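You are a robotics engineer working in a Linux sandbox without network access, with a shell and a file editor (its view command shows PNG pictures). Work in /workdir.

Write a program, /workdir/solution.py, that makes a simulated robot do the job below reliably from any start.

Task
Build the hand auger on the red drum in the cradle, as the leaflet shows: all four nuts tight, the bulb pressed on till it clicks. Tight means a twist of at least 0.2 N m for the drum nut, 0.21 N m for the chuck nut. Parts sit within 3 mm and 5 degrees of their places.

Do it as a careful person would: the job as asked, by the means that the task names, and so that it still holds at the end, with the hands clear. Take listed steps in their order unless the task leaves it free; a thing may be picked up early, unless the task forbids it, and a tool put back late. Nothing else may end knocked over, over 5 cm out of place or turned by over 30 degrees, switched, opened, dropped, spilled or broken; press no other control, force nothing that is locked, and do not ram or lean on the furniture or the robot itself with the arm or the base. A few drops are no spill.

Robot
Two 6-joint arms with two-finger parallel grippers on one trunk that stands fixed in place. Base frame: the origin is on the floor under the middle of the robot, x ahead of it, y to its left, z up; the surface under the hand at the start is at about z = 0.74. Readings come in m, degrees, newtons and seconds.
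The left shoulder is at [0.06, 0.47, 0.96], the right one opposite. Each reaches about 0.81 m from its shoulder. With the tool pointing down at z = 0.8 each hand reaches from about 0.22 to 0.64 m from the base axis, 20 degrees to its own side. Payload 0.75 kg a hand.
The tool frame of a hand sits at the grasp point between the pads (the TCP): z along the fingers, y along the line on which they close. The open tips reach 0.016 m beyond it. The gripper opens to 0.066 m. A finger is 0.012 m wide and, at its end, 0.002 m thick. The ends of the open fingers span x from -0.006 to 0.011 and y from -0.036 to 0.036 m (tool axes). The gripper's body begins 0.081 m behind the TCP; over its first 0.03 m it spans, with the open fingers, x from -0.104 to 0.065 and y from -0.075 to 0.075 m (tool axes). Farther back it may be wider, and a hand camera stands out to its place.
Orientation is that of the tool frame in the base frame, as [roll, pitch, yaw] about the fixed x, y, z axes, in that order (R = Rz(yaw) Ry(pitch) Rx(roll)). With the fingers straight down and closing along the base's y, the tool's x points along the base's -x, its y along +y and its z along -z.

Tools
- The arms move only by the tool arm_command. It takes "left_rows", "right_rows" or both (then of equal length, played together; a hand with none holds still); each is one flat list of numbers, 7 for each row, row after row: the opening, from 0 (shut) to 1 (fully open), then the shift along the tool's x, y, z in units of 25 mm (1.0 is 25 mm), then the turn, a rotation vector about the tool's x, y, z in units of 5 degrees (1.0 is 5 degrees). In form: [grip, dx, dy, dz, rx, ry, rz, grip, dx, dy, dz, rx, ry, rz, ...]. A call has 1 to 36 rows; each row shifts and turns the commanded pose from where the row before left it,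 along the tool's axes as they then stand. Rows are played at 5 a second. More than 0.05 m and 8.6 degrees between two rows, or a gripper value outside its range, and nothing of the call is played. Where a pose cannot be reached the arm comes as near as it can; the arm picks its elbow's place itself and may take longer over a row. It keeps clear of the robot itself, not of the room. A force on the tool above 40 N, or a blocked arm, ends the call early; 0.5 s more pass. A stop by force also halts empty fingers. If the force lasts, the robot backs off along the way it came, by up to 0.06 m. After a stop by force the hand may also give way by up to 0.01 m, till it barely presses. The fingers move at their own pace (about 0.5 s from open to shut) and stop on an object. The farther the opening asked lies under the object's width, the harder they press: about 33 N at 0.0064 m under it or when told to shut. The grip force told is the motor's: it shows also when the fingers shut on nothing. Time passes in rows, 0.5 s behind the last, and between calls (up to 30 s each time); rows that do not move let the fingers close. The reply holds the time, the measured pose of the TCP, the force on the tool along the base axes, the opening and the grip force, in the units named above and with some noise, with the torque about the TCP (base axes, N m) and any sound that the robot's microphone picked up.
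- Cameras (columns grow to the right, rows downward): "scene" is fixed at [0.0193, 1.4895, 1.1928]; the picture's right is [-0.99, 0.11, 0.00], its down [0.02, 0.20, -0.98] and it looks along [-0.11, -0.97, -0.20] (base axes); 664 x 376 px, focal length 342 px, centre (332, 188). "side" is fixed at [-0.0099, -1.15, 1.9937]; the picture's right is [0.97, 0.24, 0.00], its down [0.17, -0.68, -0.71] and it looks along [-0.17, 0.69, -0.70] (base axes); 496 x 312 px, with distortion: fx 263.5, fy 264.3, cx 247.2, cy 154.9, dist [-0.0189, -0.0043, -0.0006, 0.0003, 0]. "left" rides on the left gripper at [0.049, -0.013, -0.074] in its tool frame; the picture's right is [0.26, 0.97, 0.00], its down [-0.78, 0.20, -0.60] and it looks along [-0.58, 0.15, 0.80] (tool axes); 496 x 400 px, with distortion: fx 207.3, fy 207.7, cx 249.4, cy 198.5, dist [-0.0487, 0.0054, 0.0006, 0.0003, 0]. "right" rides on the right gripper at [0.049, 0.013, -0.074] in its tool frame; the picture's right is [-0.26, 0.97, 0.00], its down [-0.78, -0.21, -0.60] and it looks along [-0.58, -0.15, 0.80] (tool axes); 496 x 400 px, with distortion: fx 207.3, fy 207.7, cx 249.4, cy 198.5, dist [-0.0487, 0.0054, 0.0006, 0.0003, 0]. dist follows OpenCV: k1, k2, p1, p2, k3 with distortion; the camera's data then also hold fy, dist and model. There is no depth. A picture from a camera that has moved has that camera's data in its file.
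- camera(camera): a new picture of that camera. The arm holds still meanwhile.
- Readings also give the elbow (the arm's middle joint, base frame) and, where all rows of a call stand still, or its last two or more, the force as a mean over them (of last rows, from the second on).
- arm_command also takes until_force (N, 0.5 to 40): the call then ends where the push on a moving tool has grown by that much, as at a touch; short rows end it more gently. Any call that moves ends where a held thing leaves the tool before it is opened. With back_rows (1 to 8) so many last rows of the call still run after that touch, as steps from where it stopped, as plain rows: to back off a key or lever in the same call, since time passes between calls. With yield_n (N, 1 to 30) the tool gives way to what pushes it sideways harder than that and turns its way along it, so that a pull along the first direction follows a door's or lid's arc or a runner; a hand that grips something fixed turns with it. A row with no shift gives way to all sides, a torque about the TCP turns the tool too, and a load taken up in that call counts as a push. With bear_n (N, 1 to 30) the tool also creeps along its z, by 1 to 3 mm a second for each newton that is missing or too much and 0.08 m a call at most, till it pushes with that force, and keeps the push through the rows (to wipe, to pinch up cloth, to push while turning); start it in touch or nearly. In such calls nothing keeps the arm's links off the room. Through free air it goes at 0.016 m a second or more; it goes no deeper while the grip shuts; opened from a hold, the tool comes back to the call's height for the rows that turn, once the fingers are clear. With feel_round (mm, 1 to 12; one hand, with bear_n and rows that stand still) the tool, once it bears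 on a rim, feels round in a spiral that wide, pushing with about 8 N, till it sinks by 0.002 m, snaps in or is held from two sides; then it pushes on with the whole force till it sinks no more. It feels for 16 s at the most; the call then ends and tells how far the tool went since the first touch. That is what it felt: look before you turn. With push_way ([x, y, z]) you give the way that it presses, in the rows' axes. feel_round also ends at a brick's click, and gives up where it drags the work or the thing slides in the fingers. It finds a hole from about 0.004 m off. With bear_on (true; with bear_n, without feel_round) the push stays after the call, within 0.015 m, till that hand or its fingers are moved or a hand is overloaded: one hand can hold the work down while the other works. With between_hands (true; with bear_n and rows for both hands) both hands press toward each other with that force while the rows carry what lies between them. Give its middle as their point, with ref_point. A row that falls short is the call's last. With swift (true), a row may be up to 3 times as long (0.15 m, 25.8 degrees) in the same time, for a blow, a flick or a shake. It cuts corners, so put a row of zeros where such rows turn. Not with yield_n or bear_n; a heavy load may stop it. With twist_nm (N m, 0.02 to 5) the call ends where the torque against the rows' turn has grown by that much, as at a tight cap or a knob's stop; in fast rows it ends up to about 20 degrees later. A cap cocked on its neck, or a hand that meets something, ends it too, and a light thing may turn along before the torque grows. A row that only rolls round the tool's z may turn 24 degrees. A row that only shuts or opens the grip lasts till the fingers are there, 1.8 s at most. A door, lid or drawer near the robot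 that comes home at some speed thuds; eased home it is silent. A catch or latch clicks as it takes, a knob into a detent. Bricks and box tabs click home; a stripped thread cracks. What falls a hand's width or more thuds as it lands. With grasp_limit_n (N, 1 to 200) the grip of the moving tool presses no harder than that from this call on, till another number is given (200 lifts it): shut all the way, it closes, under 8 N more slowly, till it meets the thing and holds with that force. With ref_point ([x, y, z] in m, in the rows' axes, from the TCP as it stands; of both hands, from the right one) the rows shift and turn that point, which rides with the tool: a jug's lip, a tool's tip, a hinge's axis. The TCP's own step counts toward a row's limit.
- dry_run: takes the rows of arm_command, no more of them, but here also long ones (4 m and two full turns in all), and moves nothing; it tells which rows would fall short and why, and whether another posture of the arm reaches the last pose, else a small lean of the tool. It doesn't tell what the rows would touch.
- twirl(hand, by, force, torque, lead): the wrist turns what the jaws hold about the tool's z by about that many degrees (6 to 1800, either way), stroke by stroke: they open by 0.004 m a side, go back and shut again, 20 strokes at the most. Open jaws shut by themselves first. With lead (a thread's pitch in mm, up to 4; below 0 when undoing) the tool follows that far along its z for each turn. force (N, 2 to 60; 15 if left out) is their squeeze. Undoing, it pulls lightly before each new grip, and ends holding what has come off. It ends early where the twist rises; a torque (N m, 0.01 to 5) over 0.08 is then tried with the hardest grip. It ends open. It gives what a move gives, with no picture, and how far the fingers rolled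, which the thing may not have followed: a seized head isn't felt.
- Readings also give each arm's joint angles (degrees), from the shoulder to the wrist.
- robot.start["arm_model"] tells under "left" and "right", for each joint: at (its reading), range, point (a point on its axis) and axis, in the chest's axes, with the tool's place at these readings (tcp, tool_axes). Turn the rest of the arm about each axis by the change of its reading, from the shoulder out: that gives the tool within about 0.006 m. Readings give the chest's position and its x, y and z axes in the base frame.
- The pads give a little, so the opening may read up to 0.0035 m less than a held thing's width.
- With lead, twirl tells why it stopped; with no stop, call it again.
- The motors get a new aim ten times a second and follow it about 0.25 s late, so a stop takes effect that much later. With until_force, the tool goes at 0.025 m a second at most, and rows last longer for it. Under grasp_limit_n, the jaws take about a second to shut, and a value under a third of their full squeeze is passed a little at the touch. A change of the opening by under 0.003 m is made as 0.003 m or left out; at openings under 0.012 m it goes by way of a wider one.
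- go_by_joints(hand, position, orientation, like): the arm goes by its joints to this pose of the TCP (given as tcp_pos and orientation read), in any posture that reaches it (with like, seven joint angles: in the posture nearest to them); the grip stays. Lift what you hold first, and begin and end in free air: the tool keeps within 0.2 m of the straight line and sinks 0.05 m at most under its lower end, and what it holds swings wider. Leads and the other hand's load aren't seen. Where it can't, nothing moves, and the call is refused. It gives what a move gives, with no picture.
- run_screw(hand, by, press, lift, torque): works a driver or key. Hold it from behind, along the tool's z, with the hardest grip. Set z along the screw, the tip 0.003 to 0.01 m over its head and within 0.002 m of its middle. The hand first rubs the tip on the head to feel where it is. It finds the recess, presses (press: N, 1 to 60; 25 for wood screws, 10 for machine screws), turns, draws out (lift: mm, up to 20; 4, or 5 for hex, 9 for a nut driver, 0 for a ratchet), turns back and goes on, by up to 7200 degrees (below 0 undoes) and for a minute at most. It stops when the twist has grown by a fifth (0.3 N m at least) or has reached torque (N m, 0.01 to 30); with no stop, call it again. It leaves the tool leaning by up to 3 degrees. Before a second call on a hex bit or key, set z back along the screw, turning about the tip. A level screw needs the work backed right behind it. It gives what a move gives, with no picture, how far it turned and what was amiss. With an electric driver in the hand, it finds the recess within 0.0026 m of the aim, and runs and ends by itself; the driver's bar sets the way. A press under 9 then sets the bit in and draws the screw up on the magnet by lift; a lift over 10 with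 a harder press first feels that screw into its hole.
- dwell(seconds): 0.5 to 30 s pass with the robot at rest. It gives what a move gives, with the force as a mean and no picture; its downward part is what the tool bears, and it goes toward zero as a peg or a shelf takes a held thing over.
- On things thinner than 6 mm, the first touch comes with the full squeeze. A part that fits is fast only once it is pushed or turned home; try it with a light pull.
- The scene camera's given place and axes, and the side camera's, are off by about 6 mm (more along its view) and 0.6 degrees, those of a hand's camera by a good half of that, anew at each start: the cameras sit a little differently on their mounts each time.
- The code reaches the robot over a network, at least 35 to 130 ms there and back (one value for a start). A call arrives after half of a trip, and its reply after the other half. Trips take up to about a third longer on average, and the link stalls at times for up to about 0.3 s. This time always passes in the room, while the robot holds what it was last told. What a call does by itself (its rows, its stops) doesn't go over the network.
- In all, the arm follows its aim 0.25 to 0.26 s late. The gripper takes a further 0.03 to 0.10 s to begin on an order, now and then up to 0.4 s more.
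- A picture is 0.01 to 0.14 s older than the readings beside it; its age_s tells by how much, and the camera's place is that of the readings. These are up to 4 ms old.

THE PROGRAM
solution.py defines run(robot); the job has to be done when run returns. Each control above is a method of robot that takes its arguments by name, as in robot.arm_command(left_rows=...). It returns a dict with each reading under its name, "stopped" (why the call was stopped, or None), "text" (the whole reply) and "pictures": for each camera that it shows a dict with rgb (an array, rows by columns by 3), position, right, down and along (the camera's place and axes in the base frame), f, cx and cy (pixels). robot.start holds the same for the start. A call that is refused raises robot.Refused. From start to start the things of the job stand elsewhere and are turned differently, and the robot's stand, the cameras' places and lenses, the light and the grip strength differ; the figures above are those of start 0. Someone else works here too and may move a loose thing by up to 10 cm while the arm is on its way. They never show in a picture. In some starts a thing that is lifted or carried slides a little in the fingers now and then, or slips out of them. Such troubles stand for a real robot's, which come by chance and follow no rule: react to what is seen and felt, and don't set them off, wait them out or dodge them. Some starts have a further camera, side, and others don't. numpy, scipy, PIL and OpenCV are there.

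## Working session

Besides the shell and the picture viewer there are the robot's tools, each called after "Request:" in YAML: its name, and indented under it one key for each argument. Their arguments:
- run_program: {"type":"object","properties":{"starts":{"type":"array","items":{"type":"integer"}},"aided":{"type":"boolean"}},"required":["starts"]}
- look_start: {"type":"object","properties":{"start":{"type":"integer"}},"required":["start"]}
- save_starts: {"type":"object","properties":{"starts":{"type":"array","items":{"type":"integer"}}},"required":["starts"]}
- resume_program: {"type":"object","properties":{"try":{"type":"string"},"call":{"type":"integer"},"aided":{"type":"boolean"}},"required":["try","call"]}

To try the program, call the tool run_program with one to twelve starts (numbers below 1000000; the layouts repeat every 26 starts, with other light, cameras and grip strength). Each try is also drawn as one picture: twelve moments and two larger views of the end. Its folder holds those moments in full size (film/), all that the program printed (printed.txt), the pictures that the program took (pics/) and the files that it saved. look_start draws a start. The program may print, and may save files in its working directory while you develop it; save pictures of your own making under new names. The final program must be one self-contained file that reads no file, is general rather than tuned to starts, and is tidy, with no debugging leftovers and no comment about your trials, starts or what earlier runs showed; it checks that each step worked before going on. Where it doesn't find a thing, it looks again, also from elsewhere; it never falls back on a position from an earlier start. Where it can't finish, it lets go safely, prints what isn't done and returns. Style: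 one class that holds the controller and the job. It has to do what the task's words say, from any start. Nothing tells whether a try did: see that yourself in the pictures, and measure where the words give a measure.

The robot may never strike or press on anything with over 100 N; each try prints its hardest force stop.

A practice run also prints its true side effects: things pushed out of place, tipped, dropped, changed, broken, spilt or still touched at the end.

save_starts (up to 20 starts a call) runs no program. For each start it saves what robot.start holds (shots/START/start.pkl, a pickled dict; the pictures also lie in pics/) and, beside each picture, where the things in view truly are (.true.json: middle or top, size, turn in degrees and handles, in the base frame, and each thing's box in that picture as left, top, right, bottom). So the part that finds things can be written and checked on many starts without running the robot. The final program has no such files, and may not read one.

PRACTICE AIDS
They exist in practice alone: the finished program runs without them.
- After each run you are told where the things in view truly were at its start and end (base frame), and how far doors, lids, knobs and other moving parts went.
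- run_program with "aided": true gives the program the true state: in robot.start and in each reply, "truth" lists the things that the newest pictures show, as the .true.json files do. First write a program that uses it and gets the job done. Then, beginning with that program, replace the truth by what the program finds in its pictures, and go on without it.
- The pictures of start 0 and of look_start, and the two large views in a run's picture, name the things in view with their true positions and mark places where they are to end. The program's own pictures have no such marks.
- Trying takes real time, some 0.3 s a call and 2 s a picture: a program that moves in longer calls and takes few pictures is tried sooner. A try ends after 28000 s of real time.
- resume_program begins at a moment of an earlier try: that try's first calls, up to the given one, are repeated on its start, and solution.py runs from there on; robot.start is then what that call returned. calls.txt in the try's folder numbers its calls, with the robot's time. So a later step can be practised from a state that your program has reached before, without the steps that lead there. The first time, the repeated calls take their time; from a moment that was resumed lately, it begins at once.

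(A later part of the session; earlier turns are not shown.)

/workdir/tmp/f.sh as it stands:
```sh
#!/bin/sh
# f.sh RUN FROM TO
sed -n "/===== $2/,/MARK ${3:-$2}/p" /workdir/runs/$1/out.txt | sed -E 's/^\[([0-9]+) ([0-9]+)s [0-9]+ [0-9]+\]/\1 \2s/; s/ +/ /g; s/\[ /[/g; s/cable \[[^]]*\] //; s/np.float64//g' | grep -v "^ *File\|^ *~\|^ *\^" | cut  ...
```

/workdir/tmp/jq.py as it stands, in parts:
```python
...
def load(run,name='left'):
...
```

```bash
cd /workdir; sh tmp/f.sh 048_start39 08 10 200; echo; echo ------; sh tmp/f.sh 048_start29 12 13 200
```

```text
404 910s ===== 08fasten_nut nut
404 910s plan pinch inf
404 910s plan pinch 3.47 left 39 [-73. -100.]
413 925s inspect [1.4 -0.2 1.3] [0.1 0. -0.1] [0.67 0. 0.68] seat 4.3 ([0.558, 0.051, 0.814], -139.0, 0)
424 937s wrench [0.01 0.11 0.07 0.32 0.22 0.26] idle [-0.18 -0.08] 0.0234
427 941s inspect [0.9 -0.7 1.4] [0. 0. -0.4] [0.77 0. 0.73] seat 4.2 ([0.557, 0.049, 0.814], -156.0, 0)
 [435] stopped: stopped in row 1 (left hand): the held thing left the tool; the commanded pose is now the measured o
436 951s wrench [0.26 0.28 0.23 0.14 -inf] idle [-0.18 -0.08] 0.0234
439 954s inspect [0.9 -0.7 1.7] [0. 0. -1.6] [0.76 0. 0.35] seat 2.8 ([0.558, 0.047, 0.814], -164.0, 0)
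449 965s wrench [0.28 0.26 0.14 0.37] idle [-0.18 -0.08] 0.0234
451 968s MARK 08
451 968s ===== 09fasten_nut nut
451 968s plan pinch 1.02 left 0 [95. 68.]
451 968s plan pinch 0.97 left 0 [92. 65.]
461 988s inspect [0.1 1.4 0.7] [-0. -0.1 -0.7] [0.99 0. 0.78] seat 3.6 ([0.434, 0.122, 0.814], 70.0, 0)
473 1001s wrench [0.23 0.14 0.29 0.34 0.17 0.37] idle [-0.05 -0.04] 0.0231
476 1004s inspect [0.3 1.3 0.6] [-0. -0. -1.4] [0.98 0. 0.75] seat 3.6 ([0.435, 0.122, 0.814], 52.0, 0)
486 1015s wrench [0.32 0.33 0.02 0.08 0.15] idle [-0.05 -0.04] 0.0216
489 1018s inspect [0.6 1. 0.6] [0. -0. -1.6] [0.98 0. 0.79] seat 3.6 ([0.435, 0.122, 0.814], 49.0, 0)
497 1026s wrench [0.25 0.2 0.25 0.4 ] idle [-0.05 -0.04] 0.0234
499 1029s MARK 09
499 1029s ===== 10fasten_nut nut
499 1029s plan pinch 1.07 right 25 [74. 47.]
499 1029s plan pinch 1.02 right 25 [71. 44.]
509 1047s inspect [-1.1 0. -0.8] [0.1 -0. -1.8] [0.8 0.36 0.76] seat 5.3 ([0.431, -0.021, 0.814], -51.0, 0)
510 1049s plan roll left [-139.38 -48. 1. ]
513 1061s inspect [-1.9 -2.1 -0. ] [0. 0.2 -2.2] [0.7 0. 0.75] seat 4.8 ([0.431, -0.021, 0.814], -51.0, 0)
531 1109s lags [[3.3 2.3 2.3 2.6 1.6 2.5 2.6 2.2 2.2 2.8 2.4 3.1 2.9 2.6 2.3 3. ]
 [2.9 3.1 3.6 3.8 3.8 3.6 3.5 3.5 3.7 3.6 3.6 3.6 3.8 3.8 3.8 3.8]]
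533 1111s plan pinch 1.07 right 25 [74. 47.]
533 1111s plan pinch 1.02 right 25 [71. 44.]
543 1132s inspect [-0.8 1.2 -0.9] [0. 0. -0.1] [0.78 0.24 0.81] seat 5.3 ([0.434, -0.021, 0.814], -56.0, 0)
544 1134s plan roll left [-139.38 -48. 1. ]
547 1146s inspect [-1.4 -1.4 0.1] [-0. 0.3 -0.8] [0.73 0. 0.77] seat 4.8 ([0.434, -0.021, 0.814], -56.0, 0)
566 1195s lags [[3.2 3.5 3. 3.5 3.7 3.5 3.9 4.8 4.4 4.2 4.5 4.6 4. 4.4 4.6 4.7]
 [2.1 1.9 2.1 2.3 2.3 2.3 2.4 2.4 2.3 2.4 2.4 2.4 2.3 2.2 2.3 2.1]]
568 1198s plan pinch 1.07 right 25 [74. 47.]
568 1198s plan pinch 1.02 right 25 [71. 44.]
578 1219s inspect [-0.8 1.2 -0.7] [0.1 0.1 -0.2] [0.79 0.66 0.8 ] seat 5.2 ([0.434, -0.021, 0.814], -59.0, 0)
579 1221s plan roll left [-139.38 -48. 1. ]
582 1233s inspect [-1.4 -1.1 -0. ] [-0.1 0.3 -0.6] [0.71 0. 0.75] seat 4.6 ([0.434, -0.021, 0.814], -59.0, 0)
601 1283s lags [[2.9 3.7 3.9 4.4 4.2 4.3 3.7 5. 5.3 4.8 4.5 5. 4.4 5. 4.8 5.6]
 [2.1 2.1 2.1 2.1 2. 2.2 2.2 2.2 2.2 2.2 2.2 2.1 2.1 2.1 2. 2. ]]
603 1286s TROUBLE a drum nut does not get tight ['fasten_nut']
603 1286s recover [None, None]
606 1295s plan pinch 1.07 right 25 [74. 47.]
606 1295s plan pinch 1.02 right 25 [71. 44.]
615 1309s inspect [-0.9 1.2 -0.7] [0. -0. -0.1] [0.81 0.29 0.78] seat 5.1 ([0.434, -0.021, 0.814], -61.0, 0)
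616 1311s plan roll left [-139.38 -48. 1. ]
619 1322s inspect [-2.1 -0.9 -0. ] [-0.1 0.2 -0.6] [0.76 0. 0.68] seat 4.8 ([0.434, -0.021, 0.814], -61.0, 0)
637 1370s lags [[2.6 3.1 2.7 3.2 2.7 2.5 2.5 2.3 3.4 2.3 3.4 3.3 3.3 3.5 3.3 4.1]
 [2.6 2.7 2.5 2.6 2.4 2.4 2.4 2.4 2.4 2.5 2.4 2.3 2.4 2.4 2.5 2.5]]
639 1373s plan pinch 1.07 right 25 [74. 47.]
639 1373s plan pinch 1.02 right 25 [71. 44.]
649 1394s inspect [-0.8 1.1 -0.7] [0.1 0. -0.1] [0.8 0.61 0.79] seat 5.4 ([0.434, -0.021, 0.814], -62.0, 0)
650 1396s plan roll left [-139.38 -48. 1. ]
653 1408s inspect [-1.1 -0.9 -0. ] [-0. 0. -0.4] [0.74 0. 0.8 ] seat 4.9 ([0.434, -0.021, 0.814], -62.0, 0)
671 1456s lags [[2. 1.7 1.9 2.6 2.4 2.9 2.7 2.5 2.9 2.1 2.8 4. 3.3 3. 3.4 3.3]
 [1.7 1.7 1.6 1.5 1.6 1.7 1.6 1.8 1.6 1.5 1.5 1.6 1.5 1.6 1.6 1.5]]
673 1459s plan pinch 1.07 right 25 [74. 47.]
673 1459s plan pinch 1.02 right 25 [71. 44.]
683 1479s inspect [-1.1 1.3 -1. ] [0.1 0. -0.1] [0.79 0.52 0.78] seat 5.3 ([0.434, -0.021, 0.814], -63.0, 0)
684 1481s plan roll left [-139.38 -48. 1. ]
687 1492s inspect [-1.1 -1. 0.3] [-0. 0.1 -0.6] [0.72 0. 0.73] seat 4.8 ([0.434, -0.021, 0.814], -63.0, 0)
705 1541s lags [[2.9 3.3 3.2 2.9 3. 2.9 3.5 3.5 4.1 4.5 4. 4.5 4.1 4.1 4.1 4.6]
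 [1.8 1.8 1.8 1.8 1.8 1.8 1.8 1.6 1.8 1.8 1.8 1.8 1.7 1.4 1.6 1.8]]
707 1544s TROUBLE a drum nut does not get tight ['fasten_nut']
707 1544s recover [None, None]
710 1554s plan pinch 1.07 right 25 [74. 47.]
710 1554s plan pinch 1.02 right 25 [71. 44.]
719 1567s inspect [-1.1 1.2 -1. ] [0. 0. -0.1] [0.8 0.5 0.79] seat 5.1 ([0.434, -0.021, 0.814], -64.0, 0)
720 1569s plan roll left [-139.38 -48. 1. ]
723 1580s inspect [-1.3 -1.2 -0.1] [-0.1 0.1 -0.5] [0.71 0. 0.8 ] seat 4.9 ([0.434, -0.021, 0.814], -64.0, 0)
742 1630s lags [[3.4 3.4 3.1 3.4 4.4 3.6 4.3 3.6 4.7 3.6 4.1 4.3 5.6 4.8 5.6 5.2]
 [1.9 1.9 1.8 1.9 1.9 1.6 1.8 2. 2.1 1.8 1.9 1.9 1.6 1.9 1.9 1.9]]
744 1634s plan pinch 1.07 right 25 [74. 47.]
744 1634s plan pinch 1.02 right 25 [71. 44.]
754 1655s inspect [-1.2 1.4 -0.9] [0.1 0.1 0. ] [0.79 0.54 0.75] seat 5.4 ([0.434, -0.021, 0.814], -64.0, 0)
755 1657s plan roll left [-139.38 -48. 1. ]
758 1668s inspect [-1.6 -1.2 -0.4] [-0.1 0. -0.6] [0.72 0. 0.73] seat 4.9 ([0.434, -0.021, 0.814], -64.0, 0)
776 1717s lags [[2.5 2.3 2.9 3.6 2.9 3.7 3.4 3.3 3.6 3.7 3.7 4. 5. 4. 4.5 4.5]
 [2.3 2.3 2.3 2.2 2.3 2.4 2.3 2.4 2.3 2.3 2.1 2.3 2.1 2.3 2.3 2.3]]
778 1720s plan pinch 1.07 right 25 [74. 47.]
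778 1720s plan pinch 1.02 right 25 [71. 44.]
788 1741s inspect [-1. 1.3 -0.9] [0.2 -0. -0.1] [0.8 0.59 0.77] seat 5.5 ([0.434, -0.021, 0.814], -65.0, 0)
789 1743s plan roll left [-139.38 -48. 1. ]
792 1754s inspect [-1.6 -0.8 -0.1] [-0.1 0.3 -0.6] [0.78 0. 0.77] seat 4.7 ([0.434, -0.021, 0.814], -65.0, 0)
810 1802s lags [[2.7 2.6 2.7 2.7 3.3 3.5 3.2 3.6 3.4 3.5 3.4 3.5 3.4 3.8 4.2 4.3]
 [1.9 2. 2. 1.9 2. 1.9 2.1 1.8 1.9 1.9 1.9 1.9 1.9 1.9 1.8 2. ]]
812 1805s TROUBLE a drum nut does not get tight ['fasten_nut']
Stopped: a drum nut does not get tight. Not done: tighten drum nut 3; put the thrust ring on; put the pistol grip on; point the pistol grip as in the leaflet; put the collet on; put the chuck nut on; 
812 1805s recover [None, None]
815 1815s end

------
693 1533s ===== 12slide_on grip
697 1541s find grip moved [2. 0. 1.] 0.82 e[1. -2. 1.]
697 1541s plan grip [549. -172. 741.] right cost 3.72 hold 0 tilt 30 az -11 direct
699 1555s confirm True [1.2 -0.6 -1.2] [0.86] e[3. -3. -0.]
701 1557s confirm True [-0.3 0.2 0.6] [0.84 0.81] e[2. -2. 0.]
705 1562s grasp [-0.2 -0.4 -0.3] [-0.3 -0.1 -0. ] 0.72 open 0.0376 32.7 lean [-0.1 0.2] e[3. -3. 1.]
707 1568s grasp [-0.1 0.3 0.5] [-0.1 -0.1 0.1] 0.77 open 0.0376 32.9 lean [-0.1 -0. ] e[4. 0. 1.]
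707 1568s bring az 33 q [51. 36. 47. -7. 68. 18.] turned 145
710 1575s grasp [-0. 0. 0.1] [-0. 0. -0.] 0.79 open 0.0376 33.0 lean [0. 0.2] e[5. -0. 1.]
712 1575s inspect [1. -0.5 1.9] [-0.5 0.2 -0.3] part [0.1 -0. -0.1] [-0. 0. -0.1] wit [2.3 0.2 -0.3] [0.84 0.28 0.8 0.87 0. 0.66]
719 1586s lower [1.3 -1. 0.1] -> [0. 0.3 -4.8] foot z 123.7 F [1.0, 2.3, 5.0]
721 1589s lower [1.3 -1. 0.1] -> [-1.1 -1. -47.1] foot z 108.0 F [2.2, 3.4, 5.9]
727 1600s inspect [-0.8 -1.3 1.3] [-0.4 0.1 -0.3] [0.82 0.8 0.74] seat 63.8 ([0.516, 0.025, 0.889], 32.0, 2)
727 1600s MARK 12
727 1600s ===== 13swing_handle grip
729 1602s inspect [0.1 -0.7 1.3] [-0.7 0.2 -0. ] [0.79 0.8 0.78] seat 62.4 ([0.516, 0.025, 0.889], 32.0, 2)
729 1602s TROUBLE the pistol grip does not point as in the leaflet ['swing_handle']
729 1602s recover [None, None]
734 1616s inspect [-0.2 -0.9 1. ] [-0.7 0.3 0. ] [0.8 0.82 0.74] seat 62.6 ([0.516, 0.025, 0.889], 32.0, 2)
734 1616s TROUBLE the pistol grip does not point as in the leaflet ['swing_handle']
734 1616s recover [None, None]
739 1629s inspect [-0.1 -1.2 1. ] [-0.7 0.3 -0. ] [0.77 0.82 0.78] seat 62.7 ([0.516, 0.025, 0.889], 32.0, 2)
739 1629s TROUBLE the pistol grip does not point as in the leaflet ['swing_handle']
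Stopped: the pistol grip does not point as in the leaflet. Not done: point the pistol grip as in the leaflet; put the collet on; put the chuck nut on; tighten the chuck nut; put the bulb on; press the
739 1629s recover [None, None]
742 1637s end
```

```bash
cd /workdir; for s in 6 26 28 35; do echo "== $s"; sh tmp/f.sh 048_start$s 13 13 170; done; for s in 6 26 28 29 35 39; do echo "== $s"; grep -E "TROUBLE|recover|stopped|short" runs/048_start$s/out.txt | cut -c1-170 | head -12; done
```

```text
== 6
668 1405s ===== 13swing_handle grip
670 1407s inspect [-0.2 0.2 1. ] [-0.1 0. -2.2] [0.73 0.91 0.8 ] seat 63.4 ([0.456, 0.156, 0.889], -114.0, 2)
670 1407s MARK 13
== 26
701 1422s ===== 13swing_handle grip
703 1424s inspect [-0.7 -0.3 1.4] [-0. -0. -1.7] [0.78 0.7 0.88] seat 63.5 ([0.507, 0.055, 0.889], -111.0, 2)
703 1424s MARK 13
== 28
868 1966s ===== 13swing_handle grip
870 1968s inspect [-0.8 -0.3 1.3] [0.1 -0.3 -1.7] [0.73 0.82 0.72] seat 63.8 ([0.506, 0.055, 0.889], -113.0, 2)
870 1968s MARK 13
== 35
590 1180s ===== 13swing_handle grip
592 1182s inspect [-0.5 -0.7 0.8] [0.1 0. -1.3] [0.7 0.63 0.83] seat 63.6 ([0.455, 0.106, 0.889], -114.0, 2)
592 1182s MARK 13
== 6
[230 486s 1005 206] TROUBLE the cover does not go on ['seat_cover', 'dock']
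[230 486s 1005 206] recover  ['cover', None]
[389 851s 1496 232] TROUBLE the nut cannot be looked at ['start_nut', 'let_be', 'seated', 'view_work']
[389 851s 1496 232] recover  [None, None]
[946 1930s 2554 285] recover  [None, None]
== 26
  [455] stopped: stopped in row 1 (left hand): the held thing left the tool; the commanded pose is now the measured o
  [465] stopped: stopped in row 2 (left hand): the held thing left the tool; the commanded pose is now the measured o
[1018 1992s 2593 230] recover  [None, None]
== 28
  [450] stopped: stopped in row 1 (left hand): the held thing left the tool; the commanded pose is now the measured o
[602 1369s 1968 161] TROUBLE a drum nut does not get tight ['fasten_nut']
[602 1369s 1968 161] recover  [None, None]
[708 1633s 2180 169] TROUBLE a drum nut does not get tight ['fasten_nut']
[708 1633s 2180 169] recover  [None, None]
[1167 2511s 3036 227] recover  [None, None]
== 29
  [522] stopped: stopped in row 2 (right hand): the force on the tool passed its limit at 40 N (the readings are from
  [523] stopped: stopped in row 3 (right hand): the force on the tool passed its limit at 52 N (the readings are from
[729 1602s 2136 310] TROUBLE the pistol grip does not point as in the leaflet ['swing_handle']
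[729 1602s 2136 310] recover  [None, None]
[734 1616s 2143 312] TROUBLE the pistol grip does not point as in the leaflet ['swing_handle']
[734 1616s 2143 312] recover  [None, None]
[739 1629s 2150 314] TROUBLE the pistol grip does not point as in the leaflet ['swing_handle']
[739 1629s 2150 314] recover  [None, None]
== 35
  [638] stopped: stopped in row 6 (left hand): the held thing left the tool; the commanded pose is now the measured o
[638 1269s 1852 186] TROUBLE the chuck slipped out of the fingers ['slide_on', 'present', 'fetch', 'pick', 'line', 'follow', 'drive', 'play']
[638 1269s 1852 186] recover  [None, None]
[923 1776s 2409 213] recover  [None, None]
== 39
  [435] stopped: stopped in row 1 (left hand): the held thing left the tool; the commanded pose is now the measured o
[603 1286s 1891 185] TROUBLE a drum nut does not get tight ['fasten_nut']
[603 1286s 1891 185] recover  [None, None]
[707 1544s 2119 194] TROUBLE a drum nut does not get tight ['fasten_nut']
[707 1544s 2119 194] recover  [None, None]
[812 1805s 2323 202] TROUBLE a drum nut does not get tight ['fasten_nut']
[812 1805s 2323 202] recover  [None, None]
```

```bash
cd /workdir; for s in 6 26 28 29 35; do echo "== $s"; sh tmp/f.sh 048_start$s 08 10 170 | grep -v MARK | grep -v "^ \[[0-9. ]*\]\]"; done
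```

```text
== 6
475 1088s ===== 08fasten_nut nut
475 1088s plan pinch 0.39 left 0 [34. 7.]
475 1088s plan pinch 0.04 left 0 [40. 13.]
484 1103s inspect [3.7 -0.5 1.3] [0.1 0. -1.2] [0.89 0. 0.83] seat 2.9 ([0.558, 0.198, 0.814], 77.0, 0)
495 1116s wrench [0.14 0.18 0.3 0.28 0.3 0.38] idle [-0.03 -0.09] 0.0229
498 1120s inspect [3.6 -0.4 1.5] [-0. 0.1 -1. ] [0.87 0. 0.83] seat 2.7 ([0.558, 0.198, 0.814], 59.0, 0)
508 1132s wrench [0.26 0.34 0.14 0.25] idle [-0.03 -0.09] 0.0216
511 1135s inspect [3.3 -0.8 1.4] [0. 0.1 -1.1] [0.89 0. 0.77] seat 2.7 ([0.558, 0.198, 0.814], 58.0, 0)
521 1147s wrench [0.19 0.34 0.35 0.39] idle [-0.03 -0.09] 0.0234
523 1150s ===== 09fasten_nut nut
523 1150s plan pinch 1.08 left 0 [122. 95.]
523 1150s plan pinch 0.95 left 0 [92. 65.]
532 1165s inspect [0.7 1.2 0.9] [-0.1 0. -1. ] [0.98 0. 0.82] seat 3.3 ([0.435, 0.272, 0.814], 145.0, 0)
544 1178s wrench [0.23 0.26 0.31 0.19 0.35 0.36] idle [-0.05 -0.05] 0.023
547 1182s inspect [0.8 1.1 0.9] [-0.1 -0.1 -1.4] [0.99 0. 0.86] seat 3.3 ([0.436, 0.273, 0.814], 128.0, 0)
553 1189s wrench [0.3 0.37] idle [-0.05 -0.05] 0.0236
556 1192s inspect [0.9 1. 1.1] [-0. -0. -1.4] [0.99 0. 0.81] seat 3.3 ([0.436, 0.272, 0.814], 125.0, 0)
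563 1201s wrench [0.22 0.42] idle [-0.05 -0.05] 0.0236
565 1203s ===== 10fasten_nut nut
565 1203s plan pinch 0.37 left 0 [-88. -115.]
565 1203s plan pinch 0.04 left 0 [-82. -109.]
575 1222s inspect [1.1 -2.4 0.7] [0.2 -0.5 -2. ] [0.95 0. 0.89] seat 5.1 ([0.431, 0.129, 0.814], -144.0, 0)
586 1234s wrench [0.24 0.2 0.26 0.34 0.34 0.34] idle [-0.06 -0.06] 0.0234
589 1237s inspect [1.1 -2.5 0.5] [0.1 -0.6 -2. ] [0.95 0. 0.85] seat 5.1 ([0.431, 0.129, 0.814], -167.0, 0)
== 26
429 983s ===== 08fasten_nut nut
429 983s plan pinch inf
429 983s plan pinch 5.71 left 45 [-73. -91.]
437 998s inspect [0.7 0.7 0.8] [-0.1 -0. -0. ] [0.69 0. 0.8 ] seat 4.3 ([0.608, 0.1, 0.814], -6.0, 0)
445 1007s wrench [0.06 0. -0.03 -0.06] idle [-0.01 -0.07] 0.0234
448 1011s inspect [0.3 1.1 0.9] [-0.1 0. -0.6] [0.62 0. 0.73] seat 4.2 ([0.607, 0.1, 0.814], -17.0, 0)
 [455] stopped: stopped in row 1 (left hand): the held thing left the tool; the commanded pose is now the measured o
456 1020s wrench [0.27 -0.01 0.02 -inf] idle [-0.01 -0.07] 0.0237
459 1024s inspect [0.6 -0.5 1.1] [-0. -0.1 -1.3] [0.73 0. 0.75] seat 4.3 ([0.608, 0.097, 0.814], -22.0, 0)
 [465] stopped: stopped in row 2 (left hand): the held thing left the tool; the commanded pose is now the measured o
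466 1033s wrench [-inf] idle [-0.01 -0.07] 0.0237
469 1036s inspect [0.4 -0.3 1. ] [-0. -0.1 -1.3] [0.72 0. 0.71] seat 4.3 ([0.608, 0.097, 0.814], -22.0, 0)
479 1047s wrench [0.21 0.08 0.18 0.08] idle [-0.01 -0.07] 0.0237
482 1051s inspect [0.5 0.3 0.7] [0. -0. -1.3] [0.68 0. 0.74] seat 4.2 ([0.607, 0.099, 0.814], -24.0, 0)
492 1062s wrench [0.12 0.14 0.34 0.34] idle [-0.01 -0.07] 0.0238
494 1064s ===== 09fasten_nut nut
494 1064s plan pinch 1.06 left 0 [115. 88.]
494 1064s plan pinch 0.96 left 0 [94. 67.]
504 1086s inspect [-0.9 1.4 0.1] [-0. 0. -1.4] [0.98 0. 0.82] seat 3.4 ([0.485, 0.172, 0.814], 143.0, 0)
514 1097s wrench [0.17 0.24 0.25 0.33 0.36] idle [-0.07 -0.01] 0.0235
517 1100s inspect [-1. 1.1 -0. ] [-0. 0. -2.] [0.99 0. 0.81] seat 3.3 ([0.485, 0.173, 0.814], 134.0, 0)
527 1111s wrench [0.13 0.23 0.19 0.09 0.18] idle [-0.07 -0.01] 0.0215
530 1114s inspect [-0.7 1.1 0.1] [0. 0. -2.] [0.98 0. 0.8 ] seat 3.3 ([0.485, 0.173, 0.814], 133.0, 0)
540 1126s wrench [0.17 0.16 0.25 0.13 0.22] idle [-0.07 -0.01] 0.0218
542 1128s ===== 10fasten_nut nut
542 1128s plan pinch 1.14 right 25 [71. 44.]
542 1128s plan pinch 1.06 right 25 [71. 44.]
552 1148s inspect [-0.5 -0.2 -0.3] [-0.3 -0.3 -1.8] [0.69 0. 0.78] seat 4.8 ([0.481, 0.029, 0.814], 95.0, 0)
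564 1161s wrench [0.23 0.17 0.11 0.16 0.22 0.23] idle [-0.13 -0.1 ] 0.0237
567 1166s inspect [-1.1 -0.1 -0.5] [-0.4 -0.2 -1.7] [0.73 0.61 0.75] seat 4.7 ([0.481, 0.029, 0.814], 82.0, 0)
579 1180s wrench [0.32 0.25 0.28 0.24 0.18 0.11] idle [-0.13 -0.1 ] 0.0238
582 1184s inspect [-0.8 -0.2 -0.6] [-0.4 -0.2 -1.7] [0.71 0.67 0.8 ] seat 4.8 ([0.481, 0.029, 0.814], 74.0, 0)
592 1196s wrench [0.2 0.24 0.31 0.24 0.17 0.1 ] idle [-0.13 -0.1 ] 0.0238
== 28
343 821s ===== 08fasten_nut nut
343 821s plan pinch inf
343 821s plan pinch 5.41 left 45 [-73. -94.]
352 837s inspect [1.1 -0.7 0.6] [0.1 0. 0.5] [0.74 0. 0.82] seat 5.3 ([0.608, 0.1, 0.814], -57.0, 0)
353 839s plan roll left [50.26 48. 1. ]
356 852s inspect [0. 0. 0.] [0. 0. 0.] [0. 0. 0.] seat 5.3 ([0.608, 0.1, 0.814], -57.0, 0)
374 905s lags [[1.5 0.6 1.6 2.1 -0.3 0.6 -0. 0.1 -1.1 -0.7 -0.6 -1.4 -2.5 -2.7 -1.9 -3.2]
376 908s plan pinch inf
376 908s plan pinch 5.41 left 45 [-73. -94.]
384 922s inspect [1.2 -0.8 0.4] [0.1 -0.1 -1.9] [0.78 0. 0.81] seat 5.1 ([0.608, 0.097, 0.814], -63.0, 0)
385 924s plan roll left [50.26 48. 1. ]
388 937s inspect [0. 0. 0.] [0. 0. 0.] [0. 0. 0.] seat 5.1 ([0.608, 0.097, 0.814], -63.0, 0)
407 990s lags [[2.4 2.7 1.8 2. 1.1 2.6 1.2 0.7 0.9 -0.7 0.9 -0.6 -1.5 -1.4 -1.9 -2.5]
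409 993s plan pinch inf
409 993s plan pinch 5.41 left 45 [-73. -94.]
417 1007s inspect [1.2 -0.7 0.5] [0.1 -0.2 -1.9] [0.79 0. 0.36] seat 2.3 ([0.608, 0.097, 0.814], -64.0, 0)
427 1018s wrench [0.13 0.28 0.33 0.36] idle [0.01 -0.15] 0.0235
430 1021s inspect [-0. 1.1 1.6] [-0. -0.2 -1.3] [0.84 0. 0.33] seat 0.2 ([0.607, 0.098, 0.814], -76.0, 0)
439 1031s wrench [0.09 0.25 0.08] idle [0.01 -0.15] 0.0124
442 1034s inspect [0.3 0.8 1.7] [-0.1 -0.2 -1.7] [0.81 0. 0.31] seat -2.4 ([0.608, 0.097, 0.814], -77.0, 0)
 [450] stopped: stopped in row 1 (left hand): the held thing left the tool; the commanded pose is now the measured o
451 1045s wrench [0.19 0.09 -inf] idle [0.01 -0.15] 0.0223
453 1048s ===== 09fasten_nut nut
453 1048s plan pinch 1.04 left 0 [97. 70.]
453 1048s plan pinch 0.94 left 0 [94. 67.]
463 1068s inspect [0.2 1.1 0.7] [-0. -0.1 -2. ] [0.9 0. 0.78] seat 3.2 ([0.486, 0.172, 0.814], 167.0, 0)
475 1081s wrench [0.24 0.19 0.26 0.34 0.24 0.33] idle [-0.08 -0.1 ] 0.0235
478 1084s inspect [0. 1.4 0.8] [0. -0. -2.1] [0.94 0. 0.8 ] seat 3.1 ([0.486, 0.173, 0.814], 153.0, 0)
485 1093s wrench [0.36] idle [-0.08 -0.1 ] 0.0236
488 1095s inspect [-0.1 1.1 0.8] [0. -0. -2.1] [0.93 0. 0.79] seat 3.1 ([0.486, 0.173, 0.814], 152.0, 0)
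497 1105s wrench [0.34 0.08 0.2 0.24 -0.02] idle [-0.08 -0.1 ] 0.0214
499 1108s ===== 10fasten_nut nut
499 1108s plan pinch 1.04 right 25 [74. 47.]
499 1108s plan pinch 1.07 right 25 [71. 44.]
509 1126s inspect [-0.2 -0.4 -0.7] [-0.3 -0.3 -1.3] [0.74 0. 0.82] seat 5.2 ([0.482, 0.028, 0.814], 31.0, 0)
510 1128s plan roll left [-134.74 -48. 1. ]
513 1140s inspect [-1.1 -2.1 -0.6] [-0.4 0.1 -1.3] [0.62 0. 0.68] seat 4.5 ([0.482, 0.028, 0.814], 31.0, 0)
531 1190s lags [[3. 3.4 3.5 4.4 3.1 3.7 3.8 3.4 3.5 3.5 3.9 4.6 4.2 5.3 6.1 5.4]
533 1193s plan pinch 1.04 right 25 [74. 47.]
533 1193s plan pinch 1.07 right 25 [71. 44.]
543 1214s inspect [-0.4 -0.3 -1. ] [-0.2 -0.3 -1.8] [0.74 0.25 0.86] seat 5.4 ([0.481, 0.029, 0.814], 28.0, 0)
544 1216s plan roll left [-134.74 -48. 1. ]
547 1228s inspect [-1.4 -1.7 -0.6] [-0.3 0.1 -1.6] [0.62 0. 0.68] seat 4.4 ([0.481, 0.029, 0.814], 28.0, 0)
566 1279s lags [[2.8 3.6 2.5 2.9 3.3 2.6 3.1 2.5 2.9 2.8 3.2 3.4 4.1 3. 2.3 3. ]
568 1282s plan pinch 1.04 right 25 [74. 47.]
568 1282s plan pinch 1.07 right 25 [71. 44.]
578 1302s inspect [-0.4 0.4 -0.8] [-0.2 -0.3 -0.4] [0.73 0.53 0.88] seat 5.2 ([0.483, 0.029, 0.814], 27.0, 0)
579 1305s plan roll left [-134.74 -48. 1. ]
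582 1316s inspect [-1. -0.8 -0.7] [-0.4 0.1 -0.5] [0.68 0. 0.7 ] seat 4.4 ([0.483, 0.029, 0.814], 27.0, 0)
600 1366s lags [[3.3 3.3 3.2 2.7 3.8 3.6 4. 3. 4.4 4. 4.2 3.6 3.8 4.3 3.7 4.3]
602 1369s TROUBLE a drum nut does not get tight ['fasten_nut']
602 1369s recover [None, None]
605 1378s plan pinch 1.04 right 25 [74. 47.]
605 1378s plan pinch 1.07 right 25 [71. 44.]
614 1392s inspect [-0.3 0.4 -0.8] [-0.2 -0.4 -0.5] [0.73 0.33 0.86] seat 5.4 ([0.483, 0.029, 0.814], 25.0, 0)
615 1394s plan roll left [-134.74 -48. 1. ]
618 1406s inspect [-1. -0.8 -0.9] [-0.4 0.1 -0.5] [0.64 0. 0.7 ] seat 4.5 ([0.483, 0.029, 0.814], 25.0, 0)
637 1455s lags [[2.2 3.4 2.8 2. 2.3 2.9 3. 3.2 1.8 2.7 3.3 3.2 1.5 2.5 3. 3.1]
639 1458s plan pinch 1.04 right 25 [74. 47.]
639 1458s plan pinch 1.07 right 25 [71. 44.]
649 1479s inspect [-0.3 0.6 -1. ] [-0.3 -0.3 -0.4] [0.69 0.75 0.86] seat 5.2 ([0.483, 0.029, 0.814], 23.0, 0)
650 1481s plan roll left [-134.74 -48. 1. ]
653 1493s inspect [-0.7 -1.1 -0.8] [-0.3 0.1 -0.4] [0.63 0. 0.71] seat 4.6 ([0.483, 0.029, 0.814], 23.0, 0)
671 1542s lags [[4.4 3.4 3.5 3.3 3.1 3.9 2.6 5.1 5.3 4. 4.2 4.2 4.7 3.8 5.5 5.4]
 [1.1 0.9 0.7 0.6 0.7 0.6 0.9 0.1 0.1 -0.5 -0.5 -0.5 -0.3 -0.4 0.1 0.1]]
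673 1544s plan pinch 1.04 right 25 [74. 47.]
673 1544s plan pinch 1.07 right 25 [71. 44.]
683 1565s inspect [-0.4 -0.3 -0.8] [-0.2 -0.3 -1.8] [0.71 0.61 0.83] seat 5.3 ([0.481, 0.029, 0.814], 19.0, 0)
684 1567s plan roll left [-134.74 -48. 1. ]
687 1579s inspect [-1.2 -1.8 -0.8] [-0.4 0.2 -1.7] [0.62 0. 0.73] seat 4.4 ([0.481, 0.029, 0.814], 19.0, 0)
706 1630s lags [[3.9 2.6 3.1 3.3 3.4 3.7 2.9 3.5 2.4 3.2 3.3 3.8 3.1 3. 3.2 3.7]
708 1633s TROUBLE a drum nut does not get tight ['fasten_nut']
708 1633s recover [None, None]
711 1642s plan pinch 1.04 right 25 [74. 47.]
711 1642s plan pinch 1.07 right 25 [71. 44.]
720 1657s inspect [-0. 0.4 -0.6] [-0.2 -0.3 -0.6] [0.7 0.75 0.86] seat 5.1 ([0.483, 0.029, 0.814], 20.0, 0)
721 1659s plan roll left [-134.74 -48. 1. ]
724 1671s inspect [-1. -1. -0.6] [-0.4 0.1 -0.6] [0.63 0. 0.7 ] seat 4.5 ([0.483, 0.029, 0.814], 20.0, 0)
742 1719s lags [[3.8 3.2 3.2 3.9 3.2 3.8 3.6 3.5 3.1 3.7 3.3 3.6 3.3 4.2 4.3 4. ]
744 1721s plan pinch 1.04 right 25 [74. 47.]
744 1721s plan pinch 1.07 right 25 [71. 44.]
754 1742s inspect [-0.4 0.2 -0.8] [-0.3 -0.2 -0.7] [0.73 0. 0.88] seat 5.1 ([0.483, 0.029, 0.814], 18.0, 0)
766 1754s wrench [0.2 0.29 0.25 0.26 0.21 0.26] idle [-0.14 -0.1 ] 0.0236
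769 1759s inspect [-0.4 -0.4 -0.8] [-0.2 -0.4 -1.7] [0.76 0.66 0.87] seat 5.4 ([0.482, 0.029, 0.814], 10.0, 0)
== 29
481 1173s ===== 08fasten_nut nut
481 1173s plan pinch inf
481 1173s plan pinch 5.83 right 45 [91. 73.]
489 1192s inspect [1.7 1.2 -0.1] [0.1 0.2 -0.5] [0.63 0. 0.8 ] seat 4.4 ([0.558, 0.001, 0.814], -121.0, 0)
497 1202s wrench [0.05 0.18 0.54] idle [-0.02 -0.18] 0.0232
500 1205s inspect [-0.6 1.2 1.8] [-0. -0.3 -0.4] [0.61 0. 0.27] seat 3.8 ([0.556, -0.002, 0.82], -132.0, 2)
506 1214s wrench [0.] idle [-0.02 -0.18] 0.0232
509 1217s inspect [1. 1.3 0.3] [0. 0.1 -1. ] [0.7 0. 0.75] seat 4.6 ([0.557, 0.0, 0.814], -131.0, 0)
519 1229s wrench [0.29 0.33 0.33 0.28] idle [-0.02 -0.18] 0.0232
521 1232s ===== 09fasten_nut nut
521 1232s plan pinch 1.05 left 0 [103. 76.]
521 1232s plan pinch 0.97 left 0 [94. 67.]
 [522] stopped: stopped in row 2 (right hand): the force on the tool passed its limit at 40 N (the readings are from
 [523] stopped: stopped in row 3 (right hand): the force on the tool passed its limit at 52 N (the readings are from
533 1253s inspect [-0.2 1.3 0.1] [-0. -0. -1.5] [0.99 0. 0.79] seat 3.9 ([0.435, 0.073, 0.814], 8.0, 0)
545 1267s wrench [0.05 0.16 0.24 0.3 0.24 0.3 ] idle [-0.05 -0.04] 0.0221
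548 1270s inspect [-0. 1. 0.] [-0. -0. -0.8] [0.98 0. 0.8 ] seat 3.9 ([0.435, 0.072, 0.814], -7.0, 0)
558 1283s wrench [0.23 0.2 0.3 0.32 0.4 ] idle [-0.05 -0.04] 0.0232
561 1286s inspect [0.1 1.1 0.1] [-0. -0. -1.7] [0.99 0. 0.81] seat 3.9 ([0.436, 0.073, 0.814], -13.0, 0)
571 1298s wrench [0.14 0.18 0.32 0.06 0.13] idle [-0.05 -0.04] 0.0216
573 1301s ===== 10fasten_nut nut
573 1301s plan pinch 1.03 right 0 [-67. -94.]
573 1301s plan pinch 0.94 right 0 [-64. -91.]
583 1319s inspect [0.5 -1.4 -0.4] [0. -0.1 -2.3] [0.9 0. 0.83] seat 5.2 ([0.431, -0.071, 0.814], -46.0, 0)
584 1321s plan roll left [-145.02 -48. 1. ]
587 1334s inspect [-0.8 -1.8 0.9] [0.2 0.3 -1.9] [0.75 0. 0.78] seat 5.1 ([0.431, -0.071, 0.814], -46.0, 0)
605 1386s lags [[2.4 2.9 2.8 3.5 3. 2.8 2.7 3.3 2.8 2.2 3.3 2.3 2.2 3.2 3.1 3.3]
607 1390s plan pinch 1.03 right 0 [-67. -94.]
607 1390s plan pinch 0.94 right 0 [-64. -91.]
617 1411s inspect [0.7 -0.1 0. ] [0. -0.1 -0.5] [0.9 0. 0.86] seat 5.1 ([0.434, -0.071, 0.814], -47.0, 0)
625 1420s wrench [0.24 0.22 0.22 0.38] idle [-0.07 -0.04] 0.0238
628 1423s inspect [0.9 -0.6 -0.3] [0.1 -0. -1. ] [0.93 0. 0.87] seat 5.1 ([0.433, -0.071, 0.814], -63.0, 0)
636 1433s wrench [0.28 0.29 0.34 0.45] idle [-0.07 -0.04] 0.0236
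639 1436s inspect [0.8 -1.2 -0.2] [0.1 -0.1 -2. ] [0.91 0. 0.85] seat 5.1 ([0.432, -0.071, 0.814], -69.0, 0)
649 1448s wrench [0.21 0.29 0.34 0.24 0.26 0.1 ] idle [-0.07 -0.04] 0.0184
== 35
343 795s ===== 08fasten_nut nut
343 795s plan pinch 1.67 left 8 [39. 12.]
343 795s plan pinch 1.45 left 8 [39. 12.]
352 809s inspect [2.2 -0.1 1.3] [-0. 0.1 -0.4] [0.89 0. 0.75] seat 4.5 ([0.558, 0.15, 0.814], 37.0, 0)
364 821s wrench [0.17 0.17 0.32 0.24 0.25 0.21] idle [-0.08 -0.05] 0.0235
367 825s inspect [2. 0. 1.4] [0. 0.1 -0. ] [0.92 0. 0.77] seat 4.3 ([0.558, 0.151, 0.814], 23.0, 0)
379 837s wrench [0.23 0.27 0.31 0.36 0.35 0.23] idle [-0.08 -0.05] 0.0233
382 840s inspect [1.8 0.2 0.6] [0.3 0.3 0.2] [0.9 0. 0.77] seat 5.0 ([0.557, 0.151, 0.814], 15.0, 0)
390 848s wrench [0.23 0.16 0.24 0.36] idle [-0.08 -0.05] 0.0235
392 851s ===== 09fasten_nut nut
392 851s plan pinch 1.06 left 0 [116. 89.]
392 851s plan pinch 0.9 left 0 [92. 65.]
401 866s inspect [-1.3 1.7 0.4] [-0.1 0.1 -0.4] [0.95 0. 0.76] seat 3.5 ([0.433, 0.222, 0.814], 113.0, 0)
413 878s wrench [0.3 0.2 0.22 0.25 0.25 0.32] idle [-0.08 -0.08] 0.0233
416 882s inspect [-1.4 1.2 0.2] [-0.1 0.1 -1.1] [0.97 0. 0.75] seat 3.3 ([0.434, 0.222, 0.814], 98.0, 0)
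428 894s wrench [0.24 0.27 0.28 0.1 0.13 0.37] idle [-0.08 -0.08] 0.0227
431 897s inspect [-1. 1.2 0.6] [-0.1 0.1 -1.1] [0.97 0. 0.73] seat 3.2 ([0.434, 0.222, 0.814], 96.0, 0)
440 907s wrench [0.23 0.34 0.09 0.13 -0.03] idle [-0.08 -0.08] 0.0211
442 909s ===== 10fasten_nut nut
442 909s plan pinch 0.35 left 0 [-86. -113.]
442 909s plan pinch 0.01 left 0 [-80. -107.]
452 928s inspect [-0.4 -3.1 1.2] [0.1 -0.1 -0.9] [0.89 0. 0.8 ] seat 3.2 ([0.432, 0.079, 0.814], -134.0, 0)
463 939s wrench [0.19 0.27 0.26 0.24 0.24 0.1 ] idle [-0.01 -0.03] 0.0235
466 942s inspect [-0.5 -3. 1.2] [0. -0.1 -1.7] [0.91 0. 0.83] seat 3.2 ([0.432, 0.079, 0.814], -151.0, 0)
477 953s wrench [0.05 0.22 0.26 0.24 0.36] idle [-0.01 -0.03] 0.0233
480 956s inspect [-0.4 -3.3 1.1] [0.1 -0.2 -1.8] [0.91 0. 0.84] seat 3.3 ([0.431, 0.079, 0.814], -157.0, 0)
490 967s wrench [0. 0.17 0.28 -0.02] idle [-0.01 -0.03] 0.0211
```

```bash
cd /workdir; cat tmp/rp.py | head -60; cat tmp/vs.py; python3 - <<'E'
import pickle, numpy as np
L=pickle.load(open('runs/048_start29/log.pkl','rb'))
for e in L:
    if 489<=e['n']<=526:
        r=e['r']; kw=e['kw']
        n=len(kw.get('right_rows',kw.get('left_rows',[])))//7
        print(e['n'],e['name'],'R' if 'right_rows' in kw else 'L' if 'left_rows' in kw else '',n,r.get('right_tcp_pos'),r.get('right_orientation'),r.get('right_force'),r.get('right_opening'),r.get('right_joint angles'))
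E
```

```text
import sys; sys.path[:0]=['/workdir/tmp','/workdir/dev']
exec(open('/workdir/dev/full.py').read()+open('/workdir/dev/harness.py').read())
from dbg import *; from tt import *
def load_views(run):
    V=[]; f=open(f'/workdir/runs/{run}/views.pkl','rb')
    while True:
        try: V.append(pickle.load(f))
        except EOFError: break
    return V
class Rb:
    Refused=Exception
def replay(run,state,C=None):
    r=Rb(); r.start=pickle.load(open(f'/workdir/shots/{int(run.split("start")[1])%26}/start.pkl','rb'))
    j=(C or Aided).resume(r,f'/workdir/runs/{run}/state_{state}.pkl'); j.V={v.n:v for v in load_views(run)}; j.queue=[]
    def look(arm):
        w=j.V[j.queue.pop(0)]; assert w.arm==arm.name; v=Bag(**vars(w)); v.rgb=w.rgb.astype(np.float32); v.arm=arm; arm.q=v.q; arm.opening=v.opening
        v.pose=j.eye(arm); v.mount=inverse(j.tool(arm))@v.pose; v.screens=list(zip(FINGERS,finger_places(arm.mount,arm.opening))); return v
    j.look=look; return j
def arm_of(j,n): return next(a for a in j.arms if a.name==j.V[n].arm)
LAST={}
_fit=fit
def fit(layout,*a,**k):
    r=_fit(layout,*a,**k); r.items=layout(r.x); return r
def show(items,scale=480,label=None,margin=15):
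    out=[]
    for v in {id(i[0]):i[0] for i in items}.values():
        out.append(overlay(v,[contour(*i) for i in items if i[0] is v],scale,margin,label=label))
    return out
def gauged(i):
    run=rundir(i).split('/')[-1]; d=pickle.load(open(rundir(i)+'/state_gauged.pkl','rb'))[1]; V=load_views(run)
    j=Job.__new__(Job)
    for v in V:
        a=next(a for a in d['arms'] if a.name==v.arm); v.rgb=v.rgb.astype(np.float32); v.arm=a; v.pose=j.eye(a,v.q); v.mount=inverse(j.tool(a,v.q))@v.pose
        v.screens=list(zip(FINGERS,finger_places(a.mount,v.opening)))
    return V,d
PAL=np.array([(0,0,0),(150,200,150),(60,110,160),(0,0,255),(0,230,255),(90,40,40),(255,255,255)],np.uint8)
def lab_img(v): return cv2.rotate(PAL[v.labels],cv2.ROTATE_180)
import sys; sys.path.insert(0,'/workdir/dev')
from lib import *; from dbg import *
def views(run):
    V=[]; f=open(f'/workdir/runs/{run}/views.pkl','rb')
    while True:
        try: x=pickle.load(f)
        except EOFError: break
        V+=x if isinstance(x,list) else [x]
    for v in V: v.rgb=v.rgb.astype(np.float32); v.screens=list(zip(FINGERS,finger_places(v.mount,v.opening)))
    return V
if __name__=='__main__':
    V=views(sys.argv[1]); a,b=int(sys.argv[2]),int(sys.argv[3]); sc=float(sys.argv[4]) if len(sys.argv)>4 else .75
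    sheet([overlay(v,[],sc,label=f'{v.n} {v.tag}') for v in V if a<=v.n<=b],'/workdir/tmp/v.png',int(3/sc+.01))
489 camera  0 None None None None None
490 arm_command R 2 [0.5631, -0.0095, 0.8492] [179.9, 47.2, -89.6] [-18.5, -11.9, 3.0] 0.033 [31.9, 65.4, 0.0, 33.4, 45.5, 61.2, -74.1]
491 arm_command R 2 [0.5623, -0.0093, 0.8475] [179.9, 47.2, -89.4] [-11.5, -7.0, 1.8] 0.033 [31.9, 65.6, 0.0, 33.4, 45.6, 61.3, -74.5]
492 arm_command R 4 [0.5659, -0.0123, 0.8417] [179.5, 47.4, -90.2] [1.5, 0.3, 10.3] 0.0327 [31.5, 66.4, 0.0, 33.0, 46.1, 61.0, -74.7]
493 arm_command R 3 [0.5621, -0.0098, 0.8397] [179.3, 47.4, -89.7] [-8.7, -5.6, 9.8] 0.0234 [31.8, 66.5, 0.0, 33.1, 46.3, 61.2, -75.1]
494 arm_command R 2 [0.5618, -0.0099, 0.8394] [179.1, 47.1, -94.2] [16.9, 9.4, 3.9] 0.0234 [32.5, 62.6, 0.0, 40.8, 46.5, 55.2, -74.0]
495 arm_command R 1 [0.5615, -0.0102, 0.8392] [179.3, 46.8, -98.3] [15.5, 8.0, 3.7] 0.0232 [33.2, 59.6, 0.0, 46.8, 46.6, 49.6, -72.5]
496 arm_command R 1 [0.561, -0.0107, 0.8388] [179.8, 46.5, -101.7] [11.6, 4.7, 3.5] 0.0232 [33.9, 57.3, 0.0, 51.2, 46.1, 45.0, -70.5]
497 arm_command R 2 [0.5647, -0.0135, 0.839] [179.9, 46.7, -103.0] [17.5, 8.3, 2.6] 0.0325 [33.7, 57.0, 0.0, 51.9, 46.3, 43.8, -70.0]
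498 arm_command R 4 [0.5647, -0.0159, 0.8392] [180.0, 46.2, -102.8] [4.8, 3.5, -10.8] 0.0325 [33.6, 56.7, 0.0, 52.2, 45.7, 44.1, -69.8]
499 arm_command R 7 [0.5632, -0.0112, 0.8457] [179.4, 46.4, -89.5] [-21.9, -12.7, -4.9] 0.0325 [31.8, 66.6, 0.0, 31.3, 44.6, 62.7, -73.3]
500 camera  0 None None None None None
501 arm_command R 2 [0.5625, -0.0108, 0.8469] [179.1, 46.7, -89.5] [-7.7, -4.1, -10.7] 0.0321 [31.8, 66.6, 0.0, 31.2, 45.0, 63.0, -73.5]
502 arm_command R 2 [0.5569, -0.0054, 0.8506] [177.7, 47.6, -90.0] [5.3, 4.6, -2.9] 0.0331 [32.2, 66.6, 0.0, 30.9, 46.0, 63.7, -73.1]
503 arm_command R 2 [0.5581, -0.007, 0.8521] [177.6, 47.7, -90.1] [-9.8, -5.2, -3.2] 0.0331 [31.9, 66.6, 0.0, 30.7, 46.2, 64.0, -73.2]
504 arm_command R 5 [0.5603, -0.0096, 0.8454] [178.7, 47.1, -90.3] [-10.7, -6.9, 4.4] 0.033 [31.9, 65.5, 0.0, 33.9, 45.9, 61.4, -74.2]
505 arm_command R 3 [0.5618, -0.0105, 0.846] [179.1, 47.2, -90.1] [-15.3, -11.0, 5.2] 0.0 [31.8, 65.6, 0.0, 33.7, 45.9, 61.4, -74.4]
506 arm_command R 2 [0.5613, -0.0105, 0.8463] [178.9, 47.2, -90.1] [-9.7, -4.7, -0.9] 0.033 [31.8, 65.6, 0.0, 33.6, 46.0, 61.6, -74.4]
507 arm_command R 5 [0.5612, -0.0096, 0.8645] [179.0, 47.6, -90.3] [2.3, 1.0, -4.6] 0.033 [31.8, 64.2, 0.0, 33.0, 45.5, 62.7, -72.8]
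508 arm_command R 3 [0.5611, -0.0079, 0.8605] [-179.7, 47.5, -88.6] [7.5, 3.7, 2.3] 0.033 [32.0, 64.6, 0.0, 33.0, 45.5, 62.2, -74.0]
509 camera  0 None None None None None
510 arm_command R 2 [0.5598, -0.0088, 0.8509] [179.4, 47.2, -89.4] [-8.4, -4.8, 3.6] 0.033 [32.0, 65.2, 0.0, 33.5, 45.7, 61.9, -74.3]
511 arm_command R 2 [0.5621, -0.0081, 0.8511] [179.8, 47.3, -89.3] [-21.8, -12.0, 2.2] 0.033 [32.0, 65.8, 0.0, 32.3, 45.4, 62.0, -73.8]
512 arm_command R 2 [0.5604, -0.0094, 0.8468] [179.0, 47.0, -89.6] [5.7, 4.3, 2.3] 0.033 [32.0, 65.9, 0.0, 32.7, 45.5, 62.2, -74.0]
513 arm_command R 3 [0.5649, -0.0122, 0.8417] [179.2, 47.2, -90.4] [-2.6, -3.0, 8.4] 0.0325 [31.6, 66.3, 0.0, 33.0, 45.8, 61.2, -74.4]
514 arm_command R 3 [0.5619, -0.0097, 0.8409] [179.0, 47.2, -90.1] [-8.8, -7.1, 8.9] 0.0232 [31.9, 66.4, 0.0, 33.0, 45.9, 61.4, -74.4]
515 arm_command R 2 [0.5617, -0.0095, 0.8405] [179.1, 46.9, -93.9] [18.7, 9.4, 4.2] 0.0234 [32.5, 62.8, 0.0, 40.1, 46.2, 55.7, -73.8]
516 arm_command R 1 [0.5614, -0.01, 0.84] [179.3, 46.8, -98.4] [17.6, 10.9, 1.8] 0.0232 [33.2, 59.5, 0.0, 46.8, 46.5, 49.6, -72.4]
517 arm_command R 1 [0.5611, -0.0106, 0.8397] [179.0, 46.6, -103.1] [16.4, 10.3, 0.5] 0.0232 [34.0, 57.1, 0.0, 51.6, 46.2, 44.6, -69.6]
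518 arm_command R 1 [0.5604, -0.0112, 0.8392] [178.9, 46.6, -107.7] [15.3, 8.5, 1.2] 0.0232 [34.8, 55.0, 0.0, 55.9, 46.0, 39.4, -66.8]
519 arm_command R 2 [0.5641, -0.0146, 0.8391] [178.6, 46.7, -109.2] [14.5, 8.1, -1.4] 0.0325 [34.5, 54.8, 0.0, 56.3, 46.0, 38.8, -66.1]
520 arm_command R 4 [0.5641, -0.0161, 0.8397] [178.2, 46.2, -109.8] [7.2, 7.4, -13.4] 0.0327 [34.5, 54.6, 0.0, 56.3, 45.1, 39.1, -64.8]
521 arm_command R 3 [0.563, -0.0161, 0.8417] [177.2, 45.5, -111.0] [20.5, 19.2, -20.8] 0.0319 [34.6, 54.5, 0.0, 55.9, 43.7, 39.9, -62.6]
522 arm_command R 19 [0.5627, -0.0156, 0.8429] [177.6, 45.6, -110.3] [5.3, 4.6, -3.6] 0.0327 [34.6, 54.4, 0.0, 55.8, 43.8, 39.9, -63.1]
523 arm_command R 19 [0.5619, -0.0242, 0.8432] [175.8, 44.3, -113.1] [-8.2, -5.9, 1.6] 0.0333 [34.1, 53.2, 0.0, 57.5, 42.7, 40.3, -60.8]
524 arm_command R 18 [0.2982, -0.4661, 1.0472] [176.7, 1.5, -179.5] [8.4, 1.5, 4.2] 0.0333 [-1.9, -23.8, 0.0, 116.1, 3.4, 86.4, -2.7]
525 arm_command L 26 [0.2968, -0.4663, 1.0466] [176.7, 1.4, -179.5] [7.2, 0.2, 1.2] 0.0333 [-1.9, -23.9, 0.0, 116.3, 3.3, 86.5, -2.7]
526 arm_command L 2 [0.2966, -0.4663, 1.0466] [176.7, 1.3, -179.5] [6.3, -0.3, 1.0] 0.0333 [-2.0, -24.0, 0.0, 116.3, 3.3, 86.5, -2.7]
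```

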